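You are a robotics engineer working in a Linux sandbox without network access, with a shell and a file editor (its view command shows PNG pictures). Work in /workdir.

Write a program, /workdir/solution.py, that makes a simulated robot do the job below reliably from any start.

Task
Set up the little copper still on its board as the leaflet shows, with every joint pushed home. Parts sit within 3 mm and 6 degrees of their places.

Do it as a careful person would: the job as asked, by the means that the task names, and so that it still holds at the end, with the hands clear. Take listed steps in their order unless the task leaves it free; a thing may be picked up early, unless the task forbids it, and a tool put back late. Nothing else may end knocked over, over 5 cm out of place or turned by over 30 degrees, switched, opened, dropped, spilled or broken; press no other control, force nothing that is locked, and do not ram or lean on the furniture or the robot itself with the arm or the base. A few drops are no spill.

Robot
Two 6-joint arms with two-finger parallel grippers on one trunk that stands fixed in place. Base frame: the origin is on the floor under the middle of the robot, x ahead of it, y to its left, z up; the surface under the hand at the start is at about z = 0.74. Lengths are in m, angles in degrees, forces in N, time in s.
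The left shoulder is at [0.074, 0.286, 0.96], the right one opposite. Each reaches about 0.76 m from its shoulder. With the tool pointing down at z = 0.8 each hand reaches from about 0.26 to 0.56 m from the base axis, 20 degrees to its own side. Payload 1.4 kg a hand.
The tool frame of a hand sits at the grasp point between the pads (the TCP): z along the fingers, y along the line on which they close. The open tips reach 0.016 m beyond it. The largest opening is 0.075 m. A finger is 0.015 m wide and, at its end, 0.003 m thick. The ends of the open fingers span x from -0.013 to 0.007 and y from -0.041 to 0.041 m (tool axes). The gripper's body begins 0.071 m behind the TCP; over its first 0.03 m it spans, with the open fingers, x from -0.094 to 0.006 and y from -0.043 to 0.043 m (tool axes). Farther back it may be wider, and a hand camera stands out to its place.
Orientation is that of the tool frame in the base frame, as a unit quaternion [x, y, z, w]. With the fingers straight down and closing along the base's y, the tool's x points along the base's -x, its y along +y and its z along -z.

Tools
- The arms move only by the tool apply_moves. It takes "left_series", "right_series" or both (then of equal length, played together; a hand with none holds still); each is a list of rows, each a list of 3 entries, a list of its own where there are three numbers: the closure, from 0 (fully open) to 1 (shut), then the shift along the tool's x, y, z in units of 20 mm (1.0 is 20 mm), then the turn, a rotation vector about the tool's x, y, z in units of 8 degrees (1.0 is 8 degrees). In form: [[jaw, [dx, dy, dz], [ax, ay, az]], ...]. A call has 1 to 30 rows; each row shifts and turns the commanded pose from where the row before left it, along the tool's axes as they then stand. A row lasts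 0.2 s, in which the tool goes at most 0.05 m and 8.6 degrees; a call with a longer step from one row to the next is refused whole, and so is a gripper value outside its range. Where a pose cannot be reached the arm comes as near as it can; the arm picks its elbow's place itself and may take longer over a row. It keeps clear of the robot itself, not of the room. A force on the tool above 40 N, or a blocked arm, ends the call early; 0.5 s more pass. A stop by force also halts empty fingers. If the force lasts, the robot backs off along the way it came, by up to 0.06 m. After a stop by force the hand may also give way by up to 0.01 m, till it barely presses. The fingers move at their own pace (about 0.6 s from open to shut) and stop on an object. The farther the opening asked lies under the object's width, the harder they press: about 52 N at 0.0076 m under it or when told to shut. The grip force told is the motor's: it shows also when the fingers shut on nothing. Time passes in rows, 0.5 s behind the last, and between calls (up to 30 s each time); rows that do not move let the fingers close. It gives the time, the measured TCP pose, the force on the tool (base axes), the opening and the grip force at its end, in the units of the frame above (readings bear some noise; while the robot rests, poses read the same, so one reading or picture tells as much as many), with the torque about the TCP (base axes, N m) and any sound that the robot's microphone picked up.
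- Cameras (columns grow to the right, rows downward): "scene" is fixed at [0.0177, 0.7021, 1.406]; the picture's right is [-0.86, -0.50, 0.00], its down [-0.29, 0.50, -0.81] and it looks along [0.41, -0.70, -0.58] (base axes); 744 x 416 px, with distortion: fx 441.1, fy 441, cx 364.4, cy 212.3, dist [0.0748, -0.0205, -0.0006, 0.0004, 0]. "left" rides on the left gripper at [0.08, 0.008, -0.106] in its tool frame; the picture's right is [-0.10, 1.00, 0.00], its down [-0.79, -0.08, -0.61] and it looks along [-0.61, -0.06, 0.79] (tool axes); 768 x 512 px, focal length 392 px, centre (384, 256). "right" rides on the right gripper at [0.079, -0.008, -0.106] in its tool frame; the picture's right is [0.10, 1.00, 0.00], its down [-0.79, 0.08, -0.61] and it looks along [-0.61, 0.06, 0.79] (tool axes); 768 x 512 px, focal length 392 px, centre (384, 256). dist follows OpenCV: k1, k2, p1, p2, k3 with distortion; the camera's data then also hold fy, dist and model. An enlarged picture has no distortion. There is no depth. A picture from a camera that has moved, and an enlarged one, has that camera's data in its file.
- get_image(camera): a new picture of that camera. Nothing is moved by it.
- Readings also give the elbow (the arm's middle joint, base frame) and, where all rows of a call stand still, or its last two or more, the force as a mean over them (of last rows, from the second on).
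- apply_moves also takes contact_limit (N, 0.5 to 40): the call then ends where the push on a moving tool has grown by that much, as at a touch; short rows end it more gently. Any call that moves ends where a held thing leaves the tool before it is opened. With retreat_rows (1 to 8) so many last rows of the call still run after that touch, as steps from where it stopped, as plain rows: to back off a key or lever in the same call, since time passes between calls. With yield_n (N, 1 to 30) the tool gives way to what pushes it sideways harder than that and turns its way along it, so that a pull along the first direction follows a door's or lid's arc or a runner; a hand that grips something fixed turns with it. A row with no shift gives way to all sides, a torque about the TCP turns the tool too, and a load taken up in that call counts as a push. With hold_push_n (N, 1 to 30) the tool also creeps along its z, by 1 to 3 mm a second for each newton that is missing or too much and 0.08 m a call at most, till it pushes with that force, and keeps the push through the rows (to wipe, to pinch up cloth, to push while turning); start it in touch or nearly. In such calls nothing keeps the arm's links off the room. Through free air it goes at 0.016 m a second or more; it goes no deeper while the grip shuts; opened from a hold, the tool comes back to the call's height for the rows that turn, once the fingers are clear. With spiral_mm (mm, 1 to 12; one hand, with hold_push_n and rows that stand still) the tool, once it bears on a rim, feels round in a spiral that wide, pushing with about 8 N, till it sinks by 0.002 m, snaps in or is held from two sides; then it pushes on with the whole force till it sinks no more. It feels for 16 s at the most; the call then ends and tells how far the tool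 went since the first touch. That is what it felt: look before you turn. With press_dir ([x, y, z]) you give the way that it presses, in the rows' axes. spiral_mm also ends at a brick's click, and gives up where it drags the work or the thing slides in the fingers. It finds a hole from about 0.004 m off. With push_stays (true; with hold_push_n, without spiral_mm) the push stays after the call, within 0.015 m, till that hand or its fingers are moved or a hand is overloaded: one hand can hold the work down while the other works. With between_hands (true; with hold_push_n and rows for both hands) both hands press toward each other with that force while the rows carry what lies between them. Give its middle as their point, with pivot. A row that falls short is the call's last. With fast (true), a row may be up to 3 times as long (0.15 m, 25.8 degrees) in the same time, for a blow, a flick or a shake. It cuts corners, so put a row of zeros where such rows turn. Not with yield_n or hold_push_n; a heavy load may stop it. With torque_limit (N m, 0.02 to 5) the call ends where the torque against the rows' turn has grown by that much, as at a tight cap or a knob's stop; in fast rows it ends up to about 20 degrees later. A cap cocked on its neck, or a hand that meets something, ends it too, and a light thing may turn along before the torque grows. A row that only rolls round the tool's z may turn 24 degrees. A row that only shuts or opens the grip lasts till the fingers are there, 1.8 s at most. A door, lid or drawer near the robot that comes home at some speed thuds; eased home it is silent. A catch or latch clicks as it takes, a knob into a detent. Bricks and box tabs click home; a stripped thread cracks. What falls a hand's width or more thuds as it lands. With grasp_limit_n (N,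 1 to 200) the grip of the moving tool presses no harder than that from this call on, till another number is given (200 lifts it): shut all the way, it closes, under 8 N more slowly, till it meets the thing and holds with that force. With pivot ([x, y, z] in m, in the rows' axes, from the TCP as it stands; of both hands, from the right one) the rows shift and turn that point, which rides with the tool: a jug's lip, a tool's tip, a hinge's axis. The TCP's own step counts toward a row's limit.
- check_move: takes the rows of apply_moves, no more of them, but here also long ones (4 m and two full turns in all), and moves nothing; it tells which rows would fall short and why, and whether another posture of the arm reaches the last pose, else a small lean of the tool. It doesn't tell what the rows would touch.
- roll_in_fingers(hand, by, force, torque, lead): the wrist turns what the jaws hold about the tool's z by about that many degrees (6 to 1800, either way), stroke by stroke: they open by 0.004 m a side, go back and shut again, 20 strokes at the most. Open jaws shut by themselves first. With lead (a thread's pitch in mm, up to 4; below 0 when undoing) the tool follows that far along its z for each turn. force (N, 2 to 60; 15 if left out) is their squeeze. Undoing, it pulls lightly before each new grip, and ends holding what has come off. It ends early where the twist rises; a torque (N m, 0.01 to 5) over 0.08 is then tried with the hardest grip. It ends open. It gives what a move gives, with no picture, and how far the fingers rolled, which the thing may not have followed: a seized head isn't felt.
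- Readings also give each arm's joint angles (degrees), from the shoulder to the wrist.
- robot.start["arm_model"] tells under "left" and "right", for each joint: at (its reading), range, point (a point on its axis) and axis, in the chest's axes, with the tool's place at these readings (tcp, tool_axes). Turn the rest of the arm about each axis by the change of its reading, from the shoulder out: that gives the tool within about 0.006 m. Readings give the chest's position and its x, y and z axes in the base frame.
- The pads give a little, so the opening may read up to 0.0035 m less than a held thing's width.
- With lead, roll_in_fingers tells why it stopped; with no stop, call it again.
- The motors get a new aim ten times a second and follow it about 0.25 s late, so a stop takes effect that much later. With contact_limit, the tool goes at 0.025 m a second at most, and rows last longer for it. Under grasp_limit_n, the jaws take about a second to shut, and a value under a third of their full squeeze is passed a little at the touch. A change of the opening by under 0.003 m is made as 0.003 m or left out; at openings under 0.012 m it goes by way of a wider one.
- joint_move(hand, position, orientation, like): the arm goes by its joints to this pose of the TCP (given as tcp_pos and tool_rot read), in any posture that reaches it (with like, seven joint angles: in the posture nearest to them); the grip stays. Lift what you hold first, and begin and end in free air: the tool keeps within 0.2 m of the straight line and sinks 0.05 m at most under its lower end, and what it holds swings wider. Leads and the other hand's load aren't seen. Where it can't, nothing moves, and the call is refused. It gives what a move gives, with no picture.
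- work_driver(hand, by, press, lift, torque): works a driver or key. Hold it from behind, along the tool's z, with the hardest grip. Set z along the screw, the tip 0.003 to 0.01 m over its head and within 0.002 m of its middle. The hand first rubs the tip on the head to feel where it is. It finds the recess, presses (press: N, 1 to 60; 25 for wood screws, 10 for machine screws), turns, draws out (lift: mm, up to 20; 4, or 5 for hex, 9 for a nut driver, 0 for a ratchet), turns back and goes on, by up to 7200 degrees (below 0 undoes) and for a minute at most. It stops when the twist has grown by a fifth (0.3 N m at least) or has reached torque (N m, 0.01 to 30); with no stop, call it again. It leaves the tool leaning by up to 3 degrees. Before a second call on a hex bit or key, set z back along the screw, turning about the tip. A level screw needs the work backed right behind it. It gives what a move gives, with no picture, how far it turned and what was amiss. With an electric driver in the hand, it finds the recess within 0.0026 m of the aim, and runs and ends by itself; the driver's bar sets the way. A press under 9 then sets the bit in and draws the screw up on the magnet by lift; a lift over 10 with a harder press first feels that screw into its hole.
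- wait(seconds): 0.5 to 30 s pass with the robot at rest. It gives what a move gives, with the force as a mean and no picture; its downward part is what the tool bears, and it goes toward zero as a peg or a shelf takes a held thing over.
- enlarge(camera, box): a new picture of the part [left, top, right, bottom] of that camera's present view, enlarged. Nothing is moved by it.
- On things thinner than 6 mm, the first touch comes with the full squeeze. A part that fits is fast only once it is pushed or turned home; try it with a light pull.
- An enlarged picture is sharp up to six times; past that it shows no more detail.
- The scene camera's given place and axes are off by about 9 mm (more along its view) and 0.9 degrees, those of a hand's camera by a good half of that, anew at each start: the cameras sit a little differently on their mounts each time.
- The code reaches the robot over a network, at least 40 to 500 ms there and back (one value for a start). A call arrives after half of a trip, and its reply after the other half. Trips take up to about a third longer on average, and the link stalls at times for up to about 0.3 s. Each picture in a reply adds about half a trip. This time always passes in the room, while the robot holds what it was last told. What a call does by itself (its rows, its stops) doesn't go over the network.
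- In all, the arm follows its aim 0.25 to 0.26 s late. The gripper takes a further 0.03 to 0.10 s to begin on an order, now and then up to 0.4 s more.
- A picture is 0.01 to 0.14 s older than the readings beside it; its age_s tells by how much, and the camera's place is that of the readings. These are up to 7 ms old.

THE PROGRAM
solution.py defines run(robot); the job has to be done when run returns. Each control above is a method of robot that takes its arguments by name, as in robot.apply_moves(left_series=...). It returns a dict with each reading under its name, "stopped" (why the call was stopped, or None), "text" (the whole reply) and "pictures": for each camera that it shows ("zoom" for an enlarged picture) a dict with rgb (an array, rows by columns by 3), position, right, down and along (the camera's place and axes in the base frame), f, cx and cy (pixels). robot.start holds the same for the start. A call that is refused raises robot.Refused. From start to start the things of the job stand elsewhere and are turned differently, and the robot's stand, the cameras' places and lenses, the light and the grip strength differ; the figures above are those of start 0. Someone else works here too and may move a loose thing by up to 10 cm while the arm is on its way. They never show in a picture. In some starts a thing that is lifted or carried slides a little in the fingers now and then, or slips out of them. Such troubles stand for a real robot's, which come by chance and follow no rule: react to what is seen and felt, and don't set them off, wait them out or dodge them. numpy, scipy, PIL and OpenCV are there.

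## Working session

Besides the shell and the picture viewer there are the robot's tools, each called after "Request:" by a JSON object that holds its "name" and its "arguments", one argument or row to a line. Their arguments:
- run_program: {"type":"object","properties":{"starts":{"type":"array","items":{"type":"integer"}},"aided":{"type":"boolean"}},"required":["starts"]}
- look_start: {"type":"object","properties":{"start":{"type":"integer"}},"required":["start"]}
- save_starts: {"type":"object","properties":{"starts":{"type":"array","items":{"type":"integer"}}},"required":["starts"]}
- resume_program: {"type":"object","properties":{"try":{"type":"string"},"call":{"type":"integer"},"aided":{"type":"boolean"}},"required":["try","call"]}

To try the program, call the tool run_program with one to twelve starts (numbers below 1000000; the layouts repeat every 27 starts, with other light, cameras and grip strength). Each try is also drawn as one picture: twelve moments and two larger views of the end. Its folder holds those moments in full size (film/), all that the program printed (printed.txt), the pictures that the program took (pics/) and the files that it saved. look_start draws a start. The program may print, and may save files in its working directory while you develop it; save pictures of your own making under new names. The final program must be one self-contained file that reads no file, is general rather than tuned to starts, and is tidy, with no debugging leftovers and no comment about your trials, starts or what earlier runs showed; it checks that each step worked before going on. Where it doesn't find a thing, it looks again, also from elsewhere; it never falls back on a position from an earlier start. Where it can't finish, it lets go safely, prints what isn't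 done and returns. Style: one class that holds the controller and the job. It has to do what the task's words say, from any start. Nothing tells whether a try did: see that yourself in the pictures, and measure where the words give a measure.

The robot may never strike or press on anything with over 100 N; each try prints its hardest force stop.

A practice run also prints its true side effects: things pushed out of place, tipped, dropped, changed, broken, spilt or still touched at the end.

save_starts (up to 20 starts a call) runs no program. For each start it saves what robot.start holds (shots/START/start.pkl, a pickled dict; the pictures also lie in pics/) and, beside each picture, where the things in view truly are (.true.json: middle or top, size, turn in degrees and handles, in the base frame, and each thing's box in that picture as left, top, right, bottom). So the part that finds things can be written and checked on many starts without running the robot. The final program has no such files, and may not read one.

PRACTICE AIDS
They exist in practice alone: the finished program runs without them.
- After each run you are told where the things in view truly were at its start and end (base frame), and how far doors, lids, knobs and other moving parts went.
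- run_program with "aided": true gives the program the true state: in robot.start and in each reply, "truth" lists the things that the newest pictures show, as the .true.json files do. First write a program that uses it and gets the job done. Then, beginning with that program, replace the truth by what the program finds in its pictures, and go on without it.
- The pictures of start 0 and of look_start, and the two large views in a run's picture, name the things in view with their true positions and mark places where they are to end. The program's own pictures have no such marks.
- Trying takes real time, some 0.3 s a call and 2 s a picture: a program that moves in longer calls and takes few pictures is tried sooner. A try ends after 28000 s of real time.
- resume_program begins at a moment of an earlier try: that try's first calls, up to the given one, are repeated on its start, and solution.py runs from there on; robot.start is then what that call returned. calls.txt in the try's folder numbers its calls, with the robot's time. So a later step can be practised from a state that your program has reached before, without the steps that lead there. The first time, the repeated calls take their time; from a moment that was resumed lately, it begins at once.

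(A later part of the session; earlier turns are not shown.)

```bash
cd /workdir; cat src/80_class.py
```

```text
# ---------------------------------------------------------------- the controller

class Trouble(Exception):
    """A step did not work and has to be tried anew."""


class StillBuilder:
    def __init__(self, robot):
        self.robot = robot
        self.random = np.random.default_rng(0)
        self.things = {}
        self.bulk = [("platform", standing(0, 0))]
        self.seated = []
        self.barred = []
        self.lost = set()
        self.retaken = []
        self.searching = True
        self.worker = None
        self.arms = {hand: Rec(hand=hand, sightings=[], spell=0, slopes=np.zeros((0, 18)), gain=np.zeros((0, 0)),
                               weights=np.zeros(0), tool=body(np.eye(4)), jaw=0.0, holds=None, grasp=None,
                               bears=False, failures=[]) for hand in SIDE}
        self.take_readings(robot.start)
        for hand, arm in self.arms.items():
            arm.command = arm.reading
            picture = (robot.start["pictures"] or {}).get(hand)  #DBG
            if not picture: continue  #DBG
            picture = robot.start["pictures"][hand]
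            arm.mount, arm.focal = inverse(arm.reading) @ camera_pose(picture), picture["f"]

    # ------------------------------------------------------------ readings and plain moves

    def call(self, control, **arguments):
        reply = getattr(self.robot, control)(**arguments)
        self.take_readings(reply)
        dbg_call(self, control, arguments, reply)  #DBG
        return reply

    def take_readings(self, reply):
        for hand, arm in self.arms.items():
            if reply.get(hand + "_tcp_pos") is not None:
                arm.reading = pose(Rotation.from_quat(reply[hand + "_tool_rot"]).as_matrix(), reply[hand + "_tcp_pos"])
                arm.q = np.delete(reply[hand + "_joint angles"], 2) * DEG
                arm.width = reply[hand + "_gripper_width"]
                arm.force = np.array(reply.get(hand + "_mean force") or reply[hand + "_contact_force"], float)
                self.predict(arm)

    def predict(self, arm):
        """Sets the tool, and what it holds, where the readings say they truly are."""
        arm.tool.pose = nudged(arm.reading, pose_error(arm, arm.q))
        if arm.holds:
            self.things[arm.holds].pose = arm.tool.pose @ self.things[arm.holds].mean

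    def play(self, arm, poses, **limits):
        """Runs the hand through commanded poses, one a row. Gives the reason if it was stopped."""
        rows = rows_for(poses, arm.jaw)
        for first in range(0, len(rows), 30):
            reply = self.call("apply_moves", **{arm.hand + "_series": rows[first:first + 30]}, **limits)
            arm.command = arm.reading if reply["stopped"] else poses[min(first + 30, len(rows))]
            self.check_grips("left the tool" in (reply["stopped"] or ""))
            if reply["stopped"]:
                return reply["stopped"]
        return None

    def check_grips(self, left=False):
        """Makes sure that a held part is still between the fingers."""
        for arm in self.arms.values():
            name = arm.holds
            if name and (left or arm.width < min(0.4 * arm.held_width, 2.5 * MM)):
                arm.holds, arm.spell = None, arm.spell + 1
                self.lose(name)
                raise Trouble(f"the {name} slipped out of the {arm.hand} hand")

    def slide(self, arm, tool, pace=0.012, touch=None):
        """Moves the tool straight to a true pose, or till it touches something with a force.

        That force is raised for a stretched arm, whose joints' friction reads as a strong push.
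        """
        order, q, _ = order_for(arm, tool)
        lever = np.sin(np.clip(min(q[2], arm.q[2]) - ELBOW_SET, 20 * DEG, 60 * DEG)) / np.sin(60 * DEG)
        limits = {"contact_limit": min(touch / lever, 25.0)} if touch else {}
        return self.play(arm, paced(np.array([arm.command, order]), pace, 1), **limits)

    def settle(self, arm, tool, tolerance=0.5 * MM):
        """In free air: takes up what the arm has come to rest short of a true pose."""
        for allowed in (tolerance,) * 3 + (tolerance + MM,) * 2:
            miss = difference(tool, arm.tool.pose)
            if norm(miss[:3]) < allowed and norm(miss[3:]) < 10 * allowed:
                break
            arm.command = arm.reading
            self.slide(arm, tool, touch=15 if norm(miss[:3]) > 5 * MM or allowed > tolerance else None)
        miss = difference(tool, arm.tool.pose)
        if norm(miss[:3]) > 5 * MM or norm(miss[3:]) > 3 * DEG:
            raise Trouble(f"the {arm.hand} hand did not get to its place")

    def open_to(self, arm, width, **limits):
        arm.jaw = float(np.clip(1 - width / FULL_OPENING, 0, 1))
        self.call("apply_moves", **{arm.hand + "_series": [[arm.jaw, [0, 0, 0], [0, 0, 0]]]}, **limits)

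    # ------------------------------------------------------------ keeping clear

    def other(self, arm):
        return self.arms[OTHER[arm.hand]]

    def holder(self):
        return next((arm for arm in self.arms.values() if arm.holds), None)

    def known(self, without=()):
        """The things that are taken to be where they were last seen."""
        return {name: thing for name, thing in self.things.items() if name not in [*without, *self.lost]}

    def lose(self, name):
        """Notes that a thing is not where it was; its last pose is kept as the place to search round."""
        self.lost.add(name)
        self.seated = [other for other in self.seated if other != name]

    def obstacles(self, without=()):
        held = [arm.holds for arm in self.arms.values()]
        return self.bulk + [(name, thing.pose) for name, thing in self.known([*without, *held]).items()]

    def around(self, arm):
        """The obstacles, with the other hand and what it holds among them."""
        other = self.other(arm)
        held = [(other.holds, self.things[other.holds].pose)] if other.holds else []
        return self.obstacles() + hand_pieces(other.tool.pose, other.width) + held

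    def hazards(self):
        """The spaces in which things may lie unseen."""
        zones = [("haze", pose(position=self.things[name].pose[:3, 3])) for name in self.lost]
        return zones + [("unknown", standing(0, 0))] * self.searching

    def gaps(self, arm, q, tools, opening, obstacles, load=None):
        """The least gap, for each posture, between the arm (with a load, given as points) and the things or itself."""
        own = hand_balls(opening)
        if load is not None:
            own = np.vstack([own, np.pad(load, ((0, 0), (0, 1)))])
        own, links = placed_balls(tools, own), link_balls(arm.hand, q)
        balls = np.concatenate([own, links[:, 5:]], 1)
        coarse = np.concatenate([own[:, :len(HAND_BALLS)], own[:, len(HAND_BALLS)::8]], 1)
        return np.min([gap_to_things(balls, obstacles), gap_to_table(balls), gap_between(coarse, links[:, :6]) - 5 * MM], 0)

    def gaps_to_other(self, arm, q, tools):
        """The least gap, for each posture, between the two arms with what they hold, less a margin."""
        other, balls = self.other(arm), []
        for one, angles, frames in ((arm, q, tools), (other, other.q[None], other.tool.pose[None])):
            balls.append(arm_balls(one.hand, angles, frames, one.width, 8))
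            if one.holds:
                load = np.pad(self.load_of(one)[::6], ((0, 0), (0, 1)))
                balls[-1] = np.concatenate([balls[-1], placed_balls(frames, load)], 1)
        return gap_between(*balls) - 8 * MM

    def load_of(self, arm):
        return apply(self.things[arm.holds].mean, shape_of(arm.holds).coarse) if arm.holds else None

    def clearance(self, arm, ends):
        """A test of postures for a way between two ends, near which the gaps may be as small as they are there.

        Gives None if the second end is not free.
        """
        load, groups = self.load_of(arm), [things for things in (self.obstacles(), self.hazards()) if things]

        def measure(q, tools):
            return np.array([self.gaps_to_other(arm, q, tools)] + [self.gaps(arm, q, tools, arm.width, things, load) for things in groups])

        def test(q):
            tools = true_tool(arm, q)
            wanted = (at_ends[:, None] - 2 * MM + 0.15 * norm(tools[:, None, :3, 3] - tips[:, :3, 3])).min(-1)
            return (measure(q, tools) >= np.minimum(wanted, 0.018)).all(0)

        tips = true_tool(arm, ends)
        at_ends = measure(ends, tips)
        return test if at_ends[:2, 1].min() > -3 * MM else None

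    def heights(self, arm, q):
        """How high over the table the fingers and their load hang in postures."""
        points = np.vstack([finger_points(), self.load_of(arm)]) if arm.holds else finger_points()
        return apply(true_tool(arm, q), points)[..., 2].min(-1) - TABLE_Z

    def low_way(self, arm, ends, test):
        """A way on which the held part goes round things, upright and low, so that little happens if it falls."""
        tips, share = true_tool(arm, ends), self.random.uniform(size=(400, 1))
        axes = true_tool(arm, ends[0] + share * (ends[1] - ends[0]))[:, :3, :3]
        ups = unit(tips[0, 2, :3] + share * (tips[1, 2, :3] - tips[0, 2, :3]))
        axes = turn(np.cross(dot(axes, ups[:, None]), UP)) @ axes
        places = tips[0, :3, 3] + share * (tips[1, :3, 3] - tips[0, :3, 3]) + self.random.normal(0, 0.07, (len(share), 3))
        places[:, 2] = TABLE_Z + self.random.choice(CARRY, len(share)) - (axes[:, 2] @ self.load_of(arm).T).min(1)
        plumb = displaced(arm.hand, ends[:, None], np.outer(np.arange(-0.15, 0.16, 0.02), UP))
        nodes = free_nodes(arm.hand, ends, [order_for(arm, pose(axes, places))[1], *plumb], test)
        return shortest_way(nodes, test, np.square(self.heights(arm, nodes)))

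    def raised_way(self, arm, ends, test):
        """A way up, across and down; if that can be done, it crosses above the parts."""
        tips = true_tool(arm, ends)
        wished = np.clip(CRUISE - self.heights(arm, ends), 0, norm(tips[1, :2, 3] - tips[0, :2, 3]))
        lifts = [sorted({0, low, low / 2, low + 0.04, low + 0.1, low + 0.16}) for low in wished]
        for pair in sorted(((a, b) for a in lifts[0] for b in lifts[1]),
                           key=lambda pair: sum(pair) + 9 * np.clip(wished - pair, 0, None).sum()):
            vias = displaced(arm.hand, ends, np.outer(pair, UP))
            q = through([ends[0], *vias, ends[1]])
            if reachable(arm.hand, vias).all() and test(q[::5]).all() and test(q).all():
                return q
        return None

    def any_way(self, arm, ends, test):
        """A way over random postures near the ends and near the folded arm."""
        offsets = self.random.uniform((-0.14, -0.14, -0.03), 0.14, (2, 80, 3)) * self.random.uniform(0.3, 1, (2, 80, 1))
        middles = (ends.sum(0) + FOLDED) / 3 + self.random.normal(0, (0.5, 0.35, 0.3, 0.3, 0.2, 0.4), (80, 6))
        nodes = free_nodes(arm.hand, ends, [*displaced(arm.hand, ends[:, None], offsets), middles], test)
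        return shortest_way(nodes, test, np.ones(len(nodes)))

    def way(self, arm, goal):
        """Joint angles along a free way from where the arm is to the goal's, or None."""
        ends = np.array([arm.q, goal])
        if test := self.clearance(arm, ends):
            for planner in [self.low_way] * bool(arm.holds) + [self.raised_way, self.any_way]:
                if (q := planner(arm, ends, test)) is not None:
                    dbg_way(self, arm, planner, q)  #DBG
                    return q
        return None

    def travel(self, arm, tool):
        """Takes the tool through free air to a true pose."""
        self.follow(arm, order_for(arm, tool)[1])
        log("sag", arm.holds, difference(arm.reading, arm.command) * np.repeat((1000, 1 / DEG), 3))  #DBG
        self.settle(arm, tool, 2.5 * MM)

    def follow(self, arm, goal):
        q = self.way(arm, goal)
        if q is None:
            raise Trouble(f"no free way for the {arm.hand} hand")
        poses = forward(arm.hand, q)[0]
        if self.play(arm, paced(np.concatenate([poses, poses[-1:]]), 0.02 if arm.holds else 0.035, 2)):
            raise Trouble(f"the {arm.hand} arm met something on its way")

    def park(self, arm):
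        if norm(arm.q - PARKED) > 0.1:
            self.follow(arm, PARKED)

    # ------------------------------------------------------------ looking

    def view_of(self, arm, picture, carrier):
        view, other = make_view(picture, carrier, arm.mount), self.other(arm)
        view.hidden = hand_mask(view, arm.width + MM * bool(arm.holds), 1.5 * MM)
        for ball in link_balls(other.hand, other.q):
            cover(view, view.hidden, ball[None, :3], 1.15 * ball[3])
        view.screens = [(name, frame, 2 * MM) for name, frame in hand_pieces(other.tool.pose, other.width)]
        return view

    def snap(self, arm):
        """A view of a hand's camera; its carrier is the tool, expected where the readings say."""
        picture = self.call("get_image", camera=arm.hand)["pictures"][arm.hand]
        arm.tool.mean, arm.tool.prior = arm.tool.pose.copy(), pose_doubt(arm, arm.q) + arm.bears * spread(2 * MM, 0.4 * DEG)
        return self.view_of(arm, picture, arm.tool)

    def close_up(self, arm, view, points):
        """An enlarged view of the points, or None if they do not show."""
        pixels, depth = project(view, points)
        pixels = pixels[(depth > 0.03) & (pixels > 0).all(1) & (pixels < view.size).all(1)]
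        if len(pixels) < 3:
            return None
        half = np.maximum(np.ptp(pixels, axis=0) / 2 + 8, (64, 43))
        middle = (pixels.min(0) + pixels.max(0)) / 2
        box = np.clip(np.r_[middle - half, middle + half], 0, np.tile(view.size, 2))
        picture = self.call("enlarge", camera=arm.hand, box=[int(v) for v in box])["pictures"]["zoom"]
        return self.view_of(arm, picture, arm.tool)

    def look(self, arms, focus=None):
        """Takes pictures (also enlarged ones of the focus points) and brings hands and things into line with them."""
        views, resting = [self.snap(arm) for arm in arms], self.known()
        self.check_grips()
        fit(views, resting, (6, 4, 3, 2))
        close = [] if focus is None else [self.close_up(arm, view, focus) for arm, view in zip(arms, views)]
        close = [view for view in close if view is not None]
        support = fit(views + close, resting, (6, 4, 3, 2, 1.5, 1.5) if close else (1.5, 1.2))
        for arm in arms:
            share = backing(support, arm.holds)[1] if arm.holds else 1.0
            if share < 0.62 and self.find_in_hand(arm, views, close, share):
                support = fit(views + close, resting, (6, 4, 3, 2, 1.5, 1.5))
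        for k, arm in enumerate(arms):
            length, share = backing({key: v for key, v in support.items() if key[0] == k and key[1] != arm.holds})
            if length > 150 and share > 0.4 and not arm.bears:
                arm.sightings = arm.sightings[-70:] + [sighting(arm.q, arm.spell, arm.reading, arm.tool)]
                learn_faults(arm)
        dbg_look(self, arms, views + close, resting, support)  #DBG
        self.remember(resting, support)
        return views + close, support

    def remember(self, things, support):
        """Makes the fitted poses the ones to expect, and notes which things were not where they should be."""
        for name, thing in things.items():
            length, share = backing(support, name)
            if name in [arm.holds for arm in self.arms.values()]:
                if share > 0.35:
                    thing.mean, thing.prior = inverse(thing.parent.pose) @ thing.pose, thing.cov + GRIP_DRIFT
            elif thing.parent is None:
                if length > 100 and share < 0.3:
                    self.lose(name)
                    thing.pose = thing.mean.copy()
                elif length > 20:
                    step = difference(thing.pose, thing.mean) * (1, 1, 0, 0, 0, 1)
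                    thing.mean = nudged(thing.mean, step) if is_level(thing.mean) else thing.pose.copy()
                    thing.prior = table_doubt(thing.mean, 0.7 * MM, 0.7 * DEG)
        for arm in self.arms.values():
            self.predict(arm)

    def find_in_hand(self, arm, views, close, share):
        """Searches for a part that may have slid or turned between the pads. Gives whether a pose shows a better share."""
        name, thing, tool = arm.holds, self.things[arm.holds], arm.tool.pose
        pivot = pose(position=apply(thing.mean, arm.grasp.middle[None])[0])
        turns = np.mgrid[-12:13:12, -48:49:8, 0:1].reshape(3, -1).T * DEG
        slides = np.mgrid[-16:17:2, 0:1, -8:19:2].reshape(3, -1).T * MM
        frames = tool @ pivot @ pose(turn(turns)) @ inverse(pivot) @ thing.mean
        shifts = np.tile(slides @ tool[:3, :3].T, (len(turns), 1, 1))
        axes, others = np.kron(np.eye(2), tool[:3, :3]), self.known([name])
        doubt, costs = axes @ GRIP_DOUBT @ axes.T, 0.1 * norm(turns)[:, None] + 2 * norm(slides)
        finds = [try_place(views, name, frame, others, doubt) for frame in hunt(views, name, frames, shifts, 8, costs)]
        if close:
            finds = [try_place(views + close, name, find.pose, others, doubt) for find in finds]
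        unmoved = try_place(views + close, name, thing.pose, others, doubt)
        best = best_of([unmoved] + [altered(find, support=find.support - 0.05) for find in finds])
        log("in hand", name, " ".join("%.2f/%.0f" % (f.support, f.length) for f in [unmoved] + finds), difference(inverse(tool) @ best.pose, thing.mean) * np.repeat((1000, 1 / DEG), 3))  #DBG
        if best.support < max(share + 0.03, 0.35):
            return False
        thing.pose, thing.mean, thing.prior = best.pose, inverse(tool) @ best.pose, GRIP_DOUBT
        return True

    def vantage(self, arm, point, rises, ranges, worth, tries=25):
        """A true tool pose, clear of everything, from which the camera sees the point well."""
        count, uniform = 4000, self.random.uniform
        rise, far = uniform(*rises, count) * DEG, uniform(*ranges, count)
        where = np.c_[uniform(-0.45, 0.45, count), uniform(-0.48, -0.3, count), np.ones(count)]
        facing = tool_axes(bearing(arm.hand, point)[0] + uniform(-2, 2, count), np.pi / 2 - rise - 16 * DEG, uniform(-0.5, 0.5, count))
        eye = point - far[:, None] * unit(np.einsum("nij,nj->ni", facing @ arm.mount[:3, :3], where))
        tools = pose(facing, eye - facing @ arm.mount[:3, 3])
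        _, q, room = order_for(arm, tools)
        costs = strain(q, room) + 2 * far + 0.15 * norm(q - arm.q) + 0.3 * abs(where[:, 0])
        order = [k for k in np.argsort(costs)[:600] if np.isfinite(costs[k])]
        best, obstacles = (np.inf, None), self.obstacles() + self.hazards()
        for some in np.array_split(self.random.permutation(order), 20):
            if len(some) and tries > 0:
                gaps = np.minimum(self.gaps(arm, q[some], tools[some], arm.width, obstacles),
                                  self.gaps_to_other(arm, q[some], tools[some]) - 0.01)
                for k in some[gaps > 0.015][:4]:
                    tries -= 1
                    best = min(best, (costs[k] - worth(self.sketch(arm, tools[k])), tools[k]), key=lambda pair: pair[0])
        return best[1]

    def sketch(self, arm, tool):
        """The view, without a picture, that a hand's camera would have from a pose."""
        blank = {"rgb": np.zeros((64, 96, 3), np.uint8), "f": arm.focal / 8, "cx": 48, "cy": 32}
        return self.view_of(arm, blank, body(tool))

    def shown_share(self, view, name, frame, zone=None):
        """The share of a thing's edges, of those near the points zone if given, that nothing hides in the view."""
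        others = [(n, thing.pose, 0.0) for n, thing in self.known([name]).items()]
        bare = altered(view, screens=[], hidden=0 * view.hidden, f=view.f / 4)
        lengths = []
        for edges in (visible_edges(view, name, frame, others), visible_edges(bare, name, frame)):
            near = 1 if zone is None else norm(apply(frame, edges.points)[:, None] - zone).min(1, initial=9) < 0.02
            lengths.append((edges.lengths * edges.trust * near).sum())
        return lengths[0] / (lengths[1] + 1e-6)
```

```bash
cd /workdir; cat src/82_survey.py src/86_job.py
```

```text
    # ------------------------------------------------------------ finding the things

    def calibrate_mount(self, arm):
        """Measures how the camera sits on the hand, from where the fingers show in its picture."""
        view = make_view(self.call("get_image", camera=arm.hand)["pictures"][arm.hand], None)
        view.hidden[int(0.77 * view.size[1]):] = 1
        fingers = {name: body(frame) for name, frame in hand_pieces(np.eye(4), arm.width)[:2]}
        doubt = spread(3.5 * MM, 0.4 * DEG) + np.outer(*[np.r_[6 * MM * arm.mount[:3, 2], 0, 0, 0]] * 2)
        fits = [(0.5, arm.mount)]
        for shift in np.mgrid[-6:7:4, -6:7:4, -18:19:6].reshape(3, -1).T * MM:
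            view.carrier = body(arm.mount, doubt)
            view.carrier.pose = arm.mount @ pose(position=shift)
            fits.append((backing(fit([view], fingers, (8, 6, 5, 4, 3, 2, 2, 1.5)))[1], view.carrier.pose))
        log("mount", arm.hand, max(f[0] for f in fits), difference(max(fits, key=lambda pair: pair[0])[1], arm.mount) * 1000)  #DBG
        arm.mount = max(fits, key=lambda pair: pair[0])[1]

    def survey_view(self, arm, x, y, z, heading, tilt):
        """Takes a view from a pose, given for the left hand. The view keeps its own carrier and readings."""
        side = SIDE[arm.hand]
        q, _ = backward(arm.hand, pose(tool_axes(side * heading * DEG, tilt * DEG), (x, side * y, z)))
        self.follow(arm, q)
        view = self.snap(arm)
        view.carrier = body(arm.tool.pose, arm.tool.prior)
        view.arm, view.q, view.reading = arm, arm.q, arm.reading
        return view

    def adjust(self, views, reaches):
        """Fits survey views and the things found so far, and learns the arms' errors from them."""
        for arm in self.arms.values():
            arm.sightings = [s for s in arm.sightings if s.spell >= 0]
        support = fit(views, self.things, reaches)
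        for k, view in enumerate(views):
            length, share = backing({key: v for key, v in support.items() if key[0] == k})
            view.good = length > 200 and share > 0.45
            if view.good:
                view.arm.sightings.append(sighting(view.q, -1, view.reading, view.carrier))
        for arm in self.arms.values():
            learn_faults(arm)
            self.predict(arm)
        for view in views:
            expected = nudged(view.reading, pose_error(view.arm, view.q))
            view.carrier.mean, view.carrier.prior = expected, 2 * pose_doubt(view.arm, view.q)
            if not view.good:
                view.carrier.pose = expected.copy()
        return support

    def survey(self):
        """Looks over the whole table with both hands' cameras."""
        views = []
        for arm in self.arms.values():
            self.park(self.other(arm))
            self.calibrate_mount(arm)
            self.open_to(arm, 0.0, grasp_limit_n=10)
            views += [self.survey_view(arm, *place) for place in SURVEY]
        return views

    def find_board(self, views):
        """Finds the board while the cameras' poses are still in doubt, and corrects them by it."""
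        low, best = np.array([0.12, -0.6]), Rec(support=0.0)
        for _, frame in likely_places(table_share(views, low, (160, 300), []), low, "board", np.eye(4), 4):
            trial = Rec(views=[altered(view, carrier=body(view.carrier.pose, view.carrier.prior)) for view in views],
                        board=on_table(frame, 0.02, 8 * DEG))
            showing = [view for view in trial.views if self.shown_share(view, "board", frame) > 0.4]
            for view in showing:
                aim(view, {"board": trial.board}, 50, 4)
            if showing:
                trial.support = backing(fit(showing, {"board": trial.board}, (12, 10, 8, 6, 4, 3, 2, 1.5)))[1]
                best = max(best, trial, key=lambda t: t.support)
        if best.support < 0.4:
            raise Trouble("the board is not to be seen")
        self.things["board"] = best.board
        for view, fitted in zip(views, best.views):
            view.carrier.pose = fitted.carrier.pose
        self.adjust(views, (3, 2, 1.5))

    def accept(self, finds, least):
        """Takes over, the best first, the finds that show well enough and lie where nothing else does."""
        log("finds", " ".join("%s %.2f(%.0f)" % (f.name[:5], f.support, lean_of(f.pose) / DEG) for f in sorted(finds, key=lambda find: -find.support)[:16]))  #DBG
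        for find in sorted(finds, key=lambda find: -find.support):
            others = [(name, thing.pose) for name, thing in self.known().items()]
            if find.support > least and find.name not in self.known() and not overlaps(find.name, find.pose, others) \
                    and not any(encloses(*other, middle_of(find.name, find.pose)) for other in others):
                self.put_on_record(find.name, on_table(find.pose, 5 * MM, 4 * DEG))

    def put_on_record(self, name, thing):
        """Notes a thing's new place; the parts that sit on it have gone along."""
        old, self.things[name] = self.things.get(name), thing
        self.lost.discard(name)
        for other, child in list(self.things.items()):
            if old is not None and child.parent is old:
                self.put_on_record(other, body(thing.pose @ child.mean, child.prior, thing))

    def in_holder(self, views):
        """The best find of the neck in its holder, which may have been seen the wrong way round."""
        places = self.things["pipe holder"].pose @ pose(rot(2, (0, np.pi))) @ NECK_IN_HOLDER
        return best_of(try_place(views, "neck", place, {}) for place in places)

    def put_in_holder(self):
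        holder = self.things["pipe holder"]
        self.put_on_record("neck", body(holder.pose @ NECK_IN_HOLDER, spread(0.4 * MM, 0.4 * DEG), holder))

    def find_things(self, views):
        """Finds all the things in the survey's views; each round corrects the cameras' poses for the next."""
        self.find_board(views)
        for least in (0.33, 0.36, 0.36):
            wanted = [(name, np.eye(4)) for name in [*PARTS, *FIXTURES] if name not in [*self.things, "neck"]]
            self.accept(search(views, wanted, self.things), least)
            if "pipe holder" in self.things and "neck" not in self.things:
                self.things["pipe holder"] = on_table(self.in_holder(views).pose @ inverse(NECK_IN_HOLDER), 5 * MM, 4 * DEG)
                self.put_in_holder()
            for view in views:
                if not view.good:
                    aim(view, self.things, 12, 2)
            support = self.adjust(views, (6, 4, 3, 2, 1.5))
            log("shares", " ".join("%s %.0f/%.2f" % (n[:5], *backing(support, n)) for n in self.things))  #DBG
            self.things = {name: thing for name, thing in self.things.items() if all(np.greater(backing(support, name), (300, 0.35)))}
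        self.remember(self.things, support)
        self.find_bulk(views)
        self.searching = False
        dbg_survey(self, views)  #DBG

    def find_bulk(self, views):
        """Finds the edge of the arms' platform, and the leaflet and the bottles from where they hide the table."""
        frames, shifts = pose(rot(2, np.arange(-4, 4.1, 0.5) * DEG), (0, 0, TABLE_Z)), np.outer(np.arange(-20, 21, 2) * MM, X)
        platform = hunt(views, "platform", frames, np.tile(shifts, (len(frames), 1, 1)), 1)[0]
        log("platform", platform[:2, 3] * 1000, yaw_of(platform) / DEG)  #DBG
        low, others = np.array([0.5, -0.8]), [(name, thing.pose) for name, thing in self.things.items()]
        self.bulk, share = [("platform", platform)], table_share(views, low, (125, 400), others)
        for name, sought, levels in (("leaflet", "leaflet", 1), ("bottles", "bottle", 3)):
            for score, frame in likely_places(share[:levels], low, sought, np.eye(4), 5):
                if score > 0.2 and frame[0, 3] > 0.62 and not overlaps(sought, frame, self.obstacles(), 0.02):
                    self.bulk.append((name, frame))
                    log("bulk", name, "%.2f" % score, frame[:2, 3], round(yaw_of(frame) / DEG))  #DBG
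                    break

    # ------------------------------------------------------------ finding a thing again

    def shown_spots(self, view, spots):
        """Which of the spots on the table a view shows."""
        hidden = view.hidden.copy()
        for name, frame, *_ in view.screens + [(name, thing.pose) for name, thing in self.known(["board"]).items()]:
            cover(view, hidden, apply(frame, shape_of(name).coarse))
        pixels, depth = project(view, spots)
        return in_picture(altered(view, hidden=hidden), pixels, depth) * np.minimum(0.35 / abs(depth), 1)

    def new_views(self, point, ranges, worth, views, focus=None):
        """Looks at a point from a side that the views so far lack. Gives a wide view, and a close one of the focus."""
        arm = min(self.arms.values(), key=lambda arm: bearing(arm.hand, point)[1] - 0.08 * (arm is self.worker) + bool(arm.holds))
        eyes = np.reshape([lens_of(view)[:3, 3] for view in views], (-1, 3))
        self.park(self.other(arm))
        self.open_to(arm, 0.0, grasp_limit_n=10)
        tool = self.vantage(arm, point, (25, 75), ranges,
                            lambda view: 4 * worth(view) + 12 * norm(eyes - lens_of(view)[:3, 3]).min(initial=0.15))
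        if tool is None:
            return []
        self.travel(arm, tool)
        return [altered(view, carrier=body(arm.tool.pose), slack=arm.tool.cov + spread(0.3 * MM, 0.08 * DEG))
                for view in self.look([arm], focus)[0]]

    def refind(self, name):
        """Finds a thing that is lost or missing; meanwhile the hands keep high, since it may lie anywhere."""
        self.searching = True
        try:
            for arm in self.arms.values():
                self.rise(arm)
            finds = [find for find in self.look_round(name) if find.support > 0.4]
        finally:
            self.searching = False
        if not finds:
            raise Trouble(NOT_SEEN.format(name))
        self.note(best_of(finds))
        log("REFOUND", name, self.things[name].pose[:3, 3] * 1000, "lean %.0f" % (lean_of(self.things[name].pose) / DEG), dbg_truth(self, name))  #DBG

    def look_round(self, name):
        """Looks for a thing round its last place first, then farther and farther off. Gives the finds examined."""
        spots = np.array([(x, y, TABLE_Z + 0.01) for x in np.arange(0.17, 0.8, 0.03) for y in np.arange(-0.66, 0.67, 0.03)])
        hope, views, examined = np.full(len(spots), 0.015), [], []
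        if name in self.things:
            hope += np.exp(-np.square(norm((spots - self.things[name].pose[:3, 3])[:, :2]) / 0.11))
        for count in range(1, 17):
            point = spots[(np.exp(-np.square(norm(spots[:, None] - spots) / 0.08)) @ hope).argmax()]
            new = self.new_views(point, (0.26, 0.5), lambda view: self.shown_spots(view, spots) @ hope / hope.sum(), views)
            hope *= 1 - 0.55 * (self.shown_spots(new[0], spots) if new else norm(spots - point) < 0.1)
            views += new
            if len(views) > 2 and (count < 6 or count % 2 == 0):
                tried = [(find.name, find.pose) for find in examined]
                finds = [find for find in self.seek(name, views, count < 6) if not overlaps(name, find.pose, tried, 2 * MM)]
                examined += [self.examine(best_of(finds))] if finds else []
                if examined and examined[-1].support > 0.52:
                    break
        return examined

    def likely(self, finds, known):
        """The finds that show fairly well and lie on their seats or where nothing else does."""
        others = [(name, thing.pose) for name, thing in known.items() if name != "pipe holder"]
        log("finds", " ".join("%.2f(%.0f)" % (f.support, lean_of(f.pose) / DEG) for f in sorted(finds, key=lambda find: -find.support)[:12]))  #DBG
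        return [find for find in finds if find.support > 0.3
                and (norm(self.off_seat(find)[:3]) < 5 * MM or not overlaps(find.name, find.pose, others))]

    def seek(self, name, views, thorough):
        """Tries a thing in its old place, on its seat and all over the table; if thorough, also on other things near by."""
        known = self.known(self.seated if name == "board" else ())
        finds = search(views, [(name, rest) for rest in resting_poses(name)], known)
        if name in PARTS and finds:
            finds += hunt_fallen(views, name, middle_of(name, best_of(finds).pose), 0.016, known)
        if name in self.things:
            finds.append(try_place(views, name, self.things[name].pose, known, LOOSE_DOUBT if name in PARTS else None))
        if name == "neck" and "pipe holder" in known:
            finds.append(self.in_holder(views))
        if self.has_base(name):
            finds.append(self.on_seat(name, views))
        if thorough and name in PARTS and name in self.things and max(find.support for find in finds) < 0.6:
            finds += hunt_fallen(views, name, middle_of(name, self.things[name].pose), 0.072, known)
        return self.likely(finds, known)

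    def examine(self, find):
        """Looks closely at a find from three sides. Gives what fits best there."""
        name, views, middle = find.name, [], middle_of(find.name, find.pose)
        points = middle + (shape_of(name).radius + 0.01) * BALL
        for _ in range(3):
            views += self.new_views(middle, (0.22, 0.42), lambda view: self.shown_share(view, name, find.pose), views, points)
        known = self.known(self.seated if name == "board" else ())
        wide = [view for view in views if view.f < 1.2 * self.arms["left"].focal]
        finds = [try_place(wide, name, find.pose, known, find.doubt)]
        if name in PARTS:
            finds += hunt_fallen(wide, name, middle, 0.02, known)
        finds = [try_place(views, name, other.pose, known, other.doubt, 6) for other in finds]
        dbg_examined(self, views, best_of(finds))  #DBG
        return best_of(self.likely(finds, known) or [altered(find, support=0.0)])

    def has_base(self, name):
        return name in PARTS and set(bases_of(name)) <= {"board", *self.seated}

    def off_seat(self, find):
        """The step from a part's seat to where it was found; a long one if the seat is not there yet."""
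        return difference(find.pose, self.aligned(find.name, find.pose)) if self.has_base(find.name) else np.ones(6)

    def note(self, find):
        """Records where a thing was found: home on its base, askew on it, in its holder or lying loose."""
        name, frame, off, holder = find.name, find.pose, self.off_seat(find), self.known().get("pipe holder")
        if norm(off[:2]) < 0.02 and -5 * MM < off[2] < PARTS[name].over:
            doubt = spread(0.5 * MM, 0.3 * DEG) if is_home(off) else SEAT_DOUBT
            self.put_on_record(name, body(frame, doubt, self.things[PARTS[name].base]))
            self.seated += [name] * (is_home(off) and name not in self.seated)
        elif name == "neck" and holder and is_home(difference(frame, holder.pose @ NECK_IN_HOLDER) / 2.5):
            self.put_in_holder()
        else:
            self.put_on_record(name, on_table(levelled(name, frame), 3 * MM, 3 * DEG))

    # ------------------------------------------------------------ the job

    def next_part(self):
        return next((name for name in PARTS if name not in self.seated), None)

    def trace(self, name):
        """Looks once for a thing that is not needed now, since it may lie in the way; if it does not show, it is forgotten."""
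        self.attempt(self.refind, name)
        if name in self.lost:
            self.lost.remove(name)
            del self.things[name]

    def advance(self, name):
        """Takes the next step with a part: finds it, or takes it to its place or to a stop on the way there."""
        if "board" not in self.known():
            return self.refind("board")
        if not self.holder():
            if name not in self.known():
                return self.refind(name)
            if self.lost:
                return self.trace(min(self.lost))
            plan = self.plan(name, aside=name in self.barred)
            if plan is None:
                self.lose(name)
                raise Trouble(f"no grasp takes the {name} to its place")
            self.pick(name, plan)
        arm = self.holder()
        plan = self.plan(name) if arm.holds == name and name not in self.barred else None
        if plan is None:
            self.barred = [other for other in self.barred if other != name]
            return self.set_aside(arm)
        self.attempt(self.park, self.other(arm))
        if plan.to == "seat":
            return self.seat(arm, name, plan.goal)
        return self.pass_on(arm, plan) if plan.to == "hand" else self.put_down(arm, plan.goal)

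    def attempt(self, step, *arguments):
        """Runs a step. Gives what went wrong, or None."""
        try:
            step(*arguments)
        except (Trouble, self.robot.Refused) as trouble:
            log("TROUBLE", step.__name__, trouble)  #DBG
            return str(trouble)
        return None

    def recover(self, again):
        """Gets the hands clear after a trouble; if it is the same trouble again, the empty ones go out of the way."""
        for arm in sorted(self.arms.values(), key=lambda arm: bool(arm.holds)):
            self.attempt(self.draw_back, arm)
            if again and not arm.holds:
                self.attempt(self.park, arm)

    def assemble(self):
        """Keeps at the first part that is not home till all are; the barred ones are brought near beforehand."""
        steps, troubles = [], [None]
        while name := next(iter(self.barred), self.next_part()):
            if name not in steps:
                dbg_save(self, name)  #DBG
                for arm in self.arms.values():
                    arm.failures.clear()
            steps.append(name)
            if steps.count(name) > TRIES or troubles.count(NOT_SEEN.format(name)) > 1:
                raise Trouble(troubles[-1] or f"the {name} could not be taken in a way that fits its place")
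            if trouble := self.attempt(self.advance, name):
                self.recover(trouble == troubles[-1])
                troubles.append(trouble)

    def inspect(self):
        """Looks at the whole still from both sides, and makes sure that the parts which show are still home."""
        points = np.vstack([apply(self.things[name].pose, shape_of(name).coarse) for name in PARTS])
        for arm in self.arms.values():
            self.open_to(arm, 0.0, grasp_limit_n=10)
            tool = self.vantage(arm, points.mean(0), (10, 35), (0.3, 0.45), lambda view: sum(
                self.shown_share(view, name, self.things[name].pose) for name in PARTS), 10)
            if tool is not None:
                self.attempt(self.travel, arm, tool)
        support = self.look(list(self.arms.values()), points)[1]
        for name in PARTS:
            length, share = backing(support, name)
            if length > 600 and share < 0.3:
                self.seated.remove(name)

    def build(self):
        if dbg_resume(self): return self.assemble(), self.inspect()  #DBG
        self.find_things(self.survey())
        for name in [*PARTS, *FIXTURES]:
            if name not in self.known():
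                self.trace(name)
        self.barred = self.barred_parts()
        self.assemble()
        self.inspect()

    def work(self):
        trouble = self.attempt(self.build)
        if self.holder():
            self.set_aside(self.holder())
        if arm := self.holder():
            self.attempt(self.lower, arm, standing(0, 0))
            self.attempt(self.open_and_leave, arm)
        for arm in self.arms.values():
            self.attempt(self.park, arm)
        missing = [name for name in PARTS if name not in self.seated]
        if missing:
            print(f"Not done: {', '.join(missing)} not in place" + (f" ({trouble})." if trouble else "."))
        else:
            print("The still is set up." + (f" The last look failed: {trouble}." if trouble else ""))


def run(robot):
    return dbg_run(StillBuilder(robot))  #DBG
    StillBuilder(robot).work()
```

```bash
cd /workdir; cat src/83_plan.py; cat dev/t_acc.py
```

```text
    # ------------------------------------------------------------ choosing grasps

    def place(self, name, frame, grasps, over=LIFT, opening=open_width, rough=False):
        """A pose of a part, with a cost for each hand, twin and grasp; nearness to things is added when it matters."""
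        frames = frame @ twins(name, 12 if rough else 36)
        tools = frames[:, None] @ np.array([grasp.frame for grasp in grasps])
        costs = np.full((2,) + tools.shape[:2], np.inf, np.float32)
        tip = np.array([open_width(grasp.width) / 2 for grasp in grasps]) * abs(tools[..., 2, 1]) - 0.016 * tools[..., 2, 2]
        likely = (tools[..., 2, 2] < 0.6) & (tools[..., 2, 3] - tip > TABLE_Z)
        likely[likely] = gap_to_table(placed_balls(tools[likely], HAND_BALLS[[0, 3, 12, 15, -2, -1]])) > 0
        tools = tools[likely]
        for cost, arm in zip(costs, self.arms.values()):
            if len(tools):
                posture = backward(arm.hand, tools) if rough else order_for(arm, tools)[1:]
                tried = [2 * np.exp(-np.square((tools - tool) * (2, 2, 2, 20)).sum((1, 2))) for tool in arm.failures]
                roll = abs(posture[0][:, 5] - arm.q[5]) * bool(arm.holds)
                cost[likely] = strain(*posture) + 2 * tools[:, 2, 1] ** 2 + 0.1 * roll + sum(tried)
        return Rec(name=name, frames=frames, costs=costs, least=costs.min(1), checked=np.isinf(costs), over=over,
                   opening=opening, fee=FEES["upright" if is_level(frame) else "lying"])

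    def nearness(self, arm, tools, opening, obstacles):
        """A cost for the nearness to things and limits on a way of the tool."""
        _, q, room = order_for(arm, tools)
        if room.min() < 0 or (gap := self.gaps(arm, q, tools, opening, obstacles).min()) < -0.5 * MM:
            return np.inf
        return np.interp(gap / MM, (-0.5, 1.1, 1.2, 4, 9), (8, 3, 0.6, 0.25, 0)) + 0.25 * strain(q, room).max()

    def way_in(self, arm, tool, opening, obstacles):
        """Where the open fingers best come from to a grasp, from above or from behind: its cost and direction."""
        above = unit(UP - tool[2, 1] * tool[:3, 1] - 0.15 * tool[:3, 2])
        best = (np.inf, -tool[:3, 2])
        for fee, direction in ((0.0, above), (0.3, unit(above - tool[:3, 2])), (0.4, -tool[:3, 2])):
            if fee < best[0]:
                tools = shifted(tool, np.outer((0, 0.008, 0.02, APPROACH), direction))
                best = min(best, (fee + self.nearness(arm, tools, opening, obstacles), direction), key=lambda way: way[0])
        return best

    def check_grasp(self, place, hand, grasps, number):
        """Adds the cost of nearness for a grasp's best twin at a place. Gives whether that was still to do."""
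        index = (hand, place.costs[hand, :, number].argmin(), number)
        if place.checked[index]:
            return False
        arm, grasp, frame = list(self.arms.values())[hand], grasps[number], place.frames[index[1]]
        tool, obstacles = frame @ grasp.frame, self.obstacles([place.name])
        cost = self.nearness(arm, shifted(tool, np.outer((0, 0.5, 1), place.over * UP)), grasp.width, obstacles)
        if np.isfinite(cost):
            cost += self.way_in(arm, tool, place.opening(grasp.width), obstacles + [(place.name, frame)])[0]
        place.costs[hand, ~place.checked[hand, :, number], number] += 0.1 * min(cost, 2)
        place.costs[index] += cost
        place.checked[index], place.least[hand, number] = True, place.costs[hand, :, number].min()
        return True

    def seat_of(self, name):
        """The pose that a part has to end in."""
        if name == "neck":
            ends = [apply(self.things[n].pose, np.array([[0, 0, z * MM]]))[0] for n, z in (("dome", 49), ("worm", 70))]
            along = ends[1] - ends[0]
            return pose(rot(2, np.arctan2(along[1], along[0])), np.r_[np.mean(ends, 0)[:2], ends[0][2] - 21 * MM])
        return self.things[PARTS[name].base].pose @ PARTS[name].seat

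    def lift_for(self, name):
        """How far a part has to rise to be free: more if it lies on its base."""
        return LIFT if self.things[name].parent is None else PARTS[name].over

    def free_spots(self, name):
        """Places on the table, handy for the arms, where a part may be put down for a new grasp."""
        spots = np.array([(x, y, TABLE_Z) for x in np.arange(0.3, 0.6, 0.02) for y in np.arange(-0.5, 0.51, 0.02)])
        balls = np.c_[spots + 0.015 * UP, np.full(len(spots), shape_of(name).radius + 0.005)]
        gap = gap_to_things(balls[:, None], self.obstacles([name]))
        chosen = []
        for wish in [(x, y) for x in (0.34, 0.48) for y in (-0.35, -0.15, 0.0, 0.15, 0.35)]:
            cost = np.where(gap > 0.005, norm(spots[:, :2] - wish) - 3 * gap, np.inf)
            if cost.min() < 0.1 and all(norm(spots[cost.argmin()] - spot) > 0.05 for spot in chosen):
                chosen.append(spots[cost.argmin()])
        return chosen

    def stops_for(self, name, grasps):
        """The places in which a part may be laid on the table to be taken anew."""
        return [self.place(name, standing(*spot[:2], yaw) @ rest, grasps, rough=True)
                for spot in self.free_spots(name) for rest in resting_poses(name)
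                for yaw in np.arange(0, 1 if is_level(rest) and name not in SYMMETRY else 360, 45) * DEG]

    def route(self, start, seat, stops, grasps, own, limit):
        """The cheapest route and its cost; what it rests on is checked, unless that cost is over the limit."""
        for _ in range(4000):
            cost, legs = cheapest_route(start, seat, stops, own)
            if cost > limit or not any([self.check_grasp(place, hand, grasps, number)
                                        for hand, number, *places in legs for place in places]):
                return cost, legs
        return np.inf, []

    def meeting_cost(self, name, frame, arms, tools, grasps):
        """A cost for the nearness of two hands that are on one part in the air, to each other and to all else."""
        obstacles, widths = self.obstacles([name]), [open_width(grasp.width) for grasp in grasps]
        balls = [arm_balls(arm.hand, backward(arm.hand, tool)[0], tool, width, 3) for arm, tool, width in zip(arms, tools, widths)]
        apart = gap_between(*balls)
        balls = np.vstack(balls + [points_of(name, frame)])
        if apart < 0.012 or min(gap_to_things(balls, obstacles), gap_to_table(balls)) < 0.025:
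            return np.inf
        return np.interp(apart, (0.012, 0.035), (1.5, 0)) + sum(
            self.way_in(arms[k], tools[k], widths[k], obstacles + [(name, frame)] + hand_pieces(tools[1 - k], widths[1 - k]))[0]
            for k in (0, 1))

    def pairs_apart(self, name, grasps, ends, own):
        """Random pairs of grasps, cheap at the two ends, that leave room for two hands; and the second's twins."""
        odds = [np.exp(-0.7 * np.float64(own + place.least[hand])) for place, hand in ends]
        if not all(map(np.sum, odds)):
            return [], []
        numbers = np.array([self.random.choice(len(grasps), 6000, p=chance / chance.sum()) for chance in odds]).T
        holds, turns = np.array([grasp.frame for grasp in grasps])[numbers], self.random.choice(twins(name, 12), len(numbers))
        balls = np.vstack([HAND_BALLS, hand_balls(0.03)[len(HAND_BALLS)::24]])
        apart = gap_between(placed_balls(holds[:, 0], balls), placed_balls(turns @ holds[:, 1], balls)) > 0.018
        return numbers[apart], turns[apart]

    def hand_over(self, hand, start, seat, grasps, own, best):
        """The cheapest of the best plan so far and of many random ways to pass the part to the other hand in the air."""
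        name, count, uniform = start.name, 30000, self.random.uniform
        arms, ends = list(self.arms.values())[::1 - 2 * hand], [(start, hand), (seat, 1 - hand)]
        numbers, turns = self.pairs_apart(name, grasps, ends, own)
        if not len(numbers):
            return best
        chosen = self.random.integers(len(numbers), size=count)
        numbers, turns = numbers[chosen], turns[chosen]
        holds = np.array([grasp.frame for grasp in grasps])[numbers]
        axes = tool_axes(SIDE[arms[0].hand] * uniform(-1.9, 0.3, count), uniform(0, 1.8, count), uniform(-2, 2, count))
        frames = pose(axes, uniform((0.28, -0.2, 0.82), (0.52, 0.2, 1.0), (count, 3))) @ inverse(holds[:, 0])
        tools = np.stack([frames @ holds[:, 0], frames @ turns @ holds[:, 1]], 1)
        in_air = FEES["hand-over"] + 5 * (tools[:, 0, 2, 3] - 0.82) + sum(
            0.5 * strain(*backward(arm.hand, tools[:, k])) for k, arm in enumerate(arms))

        def total(k):
            return in_air[k] + sum(own[n] + place.least[side, n] for (place, side), n in zip(ends, numbers[k].T))

        for k in np.argsort(total(np.arange(count)))[:1500]:
            if total(k) < best.cost:
                in_air[k] += self.meeting_cost(name, frames[k], arms, tools[k], [grasps[n] for n in numbers[k]])
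            while total(k) < best.cost:
                if not any([self.check_grasp(place, side, grasps, n) for (place, side), n in zip(ends, numbers[k])]):
                    onward = Rec(arm=arms[1], grasp=grasps[numbers[k, 1]], twin=turns[k])
                    best = Rec(cost=total(k), hand=hand, number=numbers[k, 0], goal=frames[k], to="hand", onward=onward)
        return best

    def first_place(self, name):
        """A part's grasps, their own costs and its present place; if it is held, only the grasp it has will do there."""
        thing, grasps, arm = self.things[name], grasps_of(name), self.holder()
        if arm:
            grasps = grasps + [altered(arm.grasp, frame=inverse(thing.mean))]
        start = self.place(name, thing.pose, grasps, self.lift_for(name))
        if arm:
            start.checked[:], start.least[:], start.least[list(SIDE).index(arm.hand), -1] = True, np.inf, 0.0
        return grasps, np.array([grasp.cost for grasp in grasps], np.float32), start

    def plan(self, name, aside=False):
        """Chooses hand and grasp for a part, and where it goes: to its seat, or to the table or the other hand first.

        A part that is to be set aside goes to the table. Gives None if there is no way.
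        """
        (grasps, own, start), best = self.first_place(name), Rec(cost=np.inf, hand=None)

        def better(end, stops, limit):
            cost, legs = self.route(start, end, stops, grasps, own, limit)
            if cost >= limit:
                return best
            hand, number, _, put = legs[0]
            return Rec(cost=cost + aside * end.fee, hand=hand, number=number, to="table" if aside or put is not end else "seat",
                       goal=put.frames[put.costs[hand, :, number].argmin()])

        if aside:
            for stop in self.stops_for(name, grasps):
                best = better(stop, [], best.cost - stop.fee)
        else:
            seat = self.place(name, self.seat_of(name), grasps, PARTS[name].over, release_width)
            best = better(seat, [], GOOD_ENOUGH)
            if best.hand is None:
                for hand in (0, 1):
                    best = self.hand_over(hand, start, seat, grasps, own, best)
                best = better(seat, self.stops_for(name, grasps), best.cost)
        if best.hand is None:
            return None
        best.arm, best.grasp = list(self.arms.values())[best.hand], grasps[best.number]
        best.twin = inverse(self.things[name].pose) @ start.frames[start.costs[best.hand, :, best.number].argmin()]
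        dbg_plan(self, name, best)  #DBG
        return best

    def grasp_cost(self, name):
        """The cost of the cheapest grasp of a part where it lies."""
        grasps, own, start = self.first_place(name)
        while True:
            costs = own + start.least
            hand, number = np.unravel_index(costs.argmin(), costs.shape)
            if not self.check_grasp(start, hand, grasps, number):
                return costs.min()

    def barred_parts(self):
        """The parts that can be grasped now, but hardly once the parts before them are in their places."""
        things, later = self.things, {}
        self.things = dict(things)
        for name in PARTS:
            if name in self.known() and name != "neck":
                later[name] = self.grasp_cost(name)
            self.things[name] = body(self.seat_of(name))
        self.things = things
        log("later", {n: round(float(c), 1) for n, c in later.items()})  #DBG
        return [name for name, cost in later.items() if cost > GOOD_ENOUGH and cost > self.grasp_cost(name) + GOOD_ENOUGH]
import sys,re,glob,numpy as np,collections
nom={'cup':(65,0,18),'burner':(-65,0,18),'stand':(65,0,18),'furnace':(-65,0,18),'tub':(65,0,74),'boiler':(-65,0,60),'worm':(65,0,86),'sieve':(-65,0,121),'dome':(-65,0,128),'neck':(0,0,156),'thermometer':(-43.2,0,216)}
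d=collections.defaultdict(list)
np.set_printoptions(precision=1,suppress=True)
F=lambda s:[float(x) for x in s.split()]
for f in sum((glob.glob(f'/workdir/runs/{r}_*/log.txt') for r in sys.argv[1:]),[]):
  seen=touch=None
  for l in open(f):
    if m:=re.search(r'seen off \[(.*?)\]',l): seen=F(m[1])
    if m:=re.search(r'touch off \[(.*?)\]',l): touch=F(m[1])
    if m:=re.search(r'released off \[(.*?)\].*TRUE\(\d+\) (\w+) rel \[(.*?)\] z \[(.*?)\] tilt (\d+).*est \[(.*?)\]',l):
        n=nom[m[2]];d[m[2]].append((*F(m[1])[:2],*seen[:2],*touch[:2],np.hypot(*(np.array(F(m[3]))-n[:2])),np.hypot(*(np.array(F(m[6]))-n[:2]))))
for k,v in d.items():
    v=np.array(v);print('%-7s'%k[:7],len(v),'touch',v[:,4:6].mean(0),v[:,4:6].std(0),'seen',v[:,2:4].mean(0),v[:,2:4].std(0),'released',v[:,:2].mean(0),v[:,:2].std(0),'true',np.sort(v[:,6])[-3:],'est',np.sort(v[:,7])[-3:])
```

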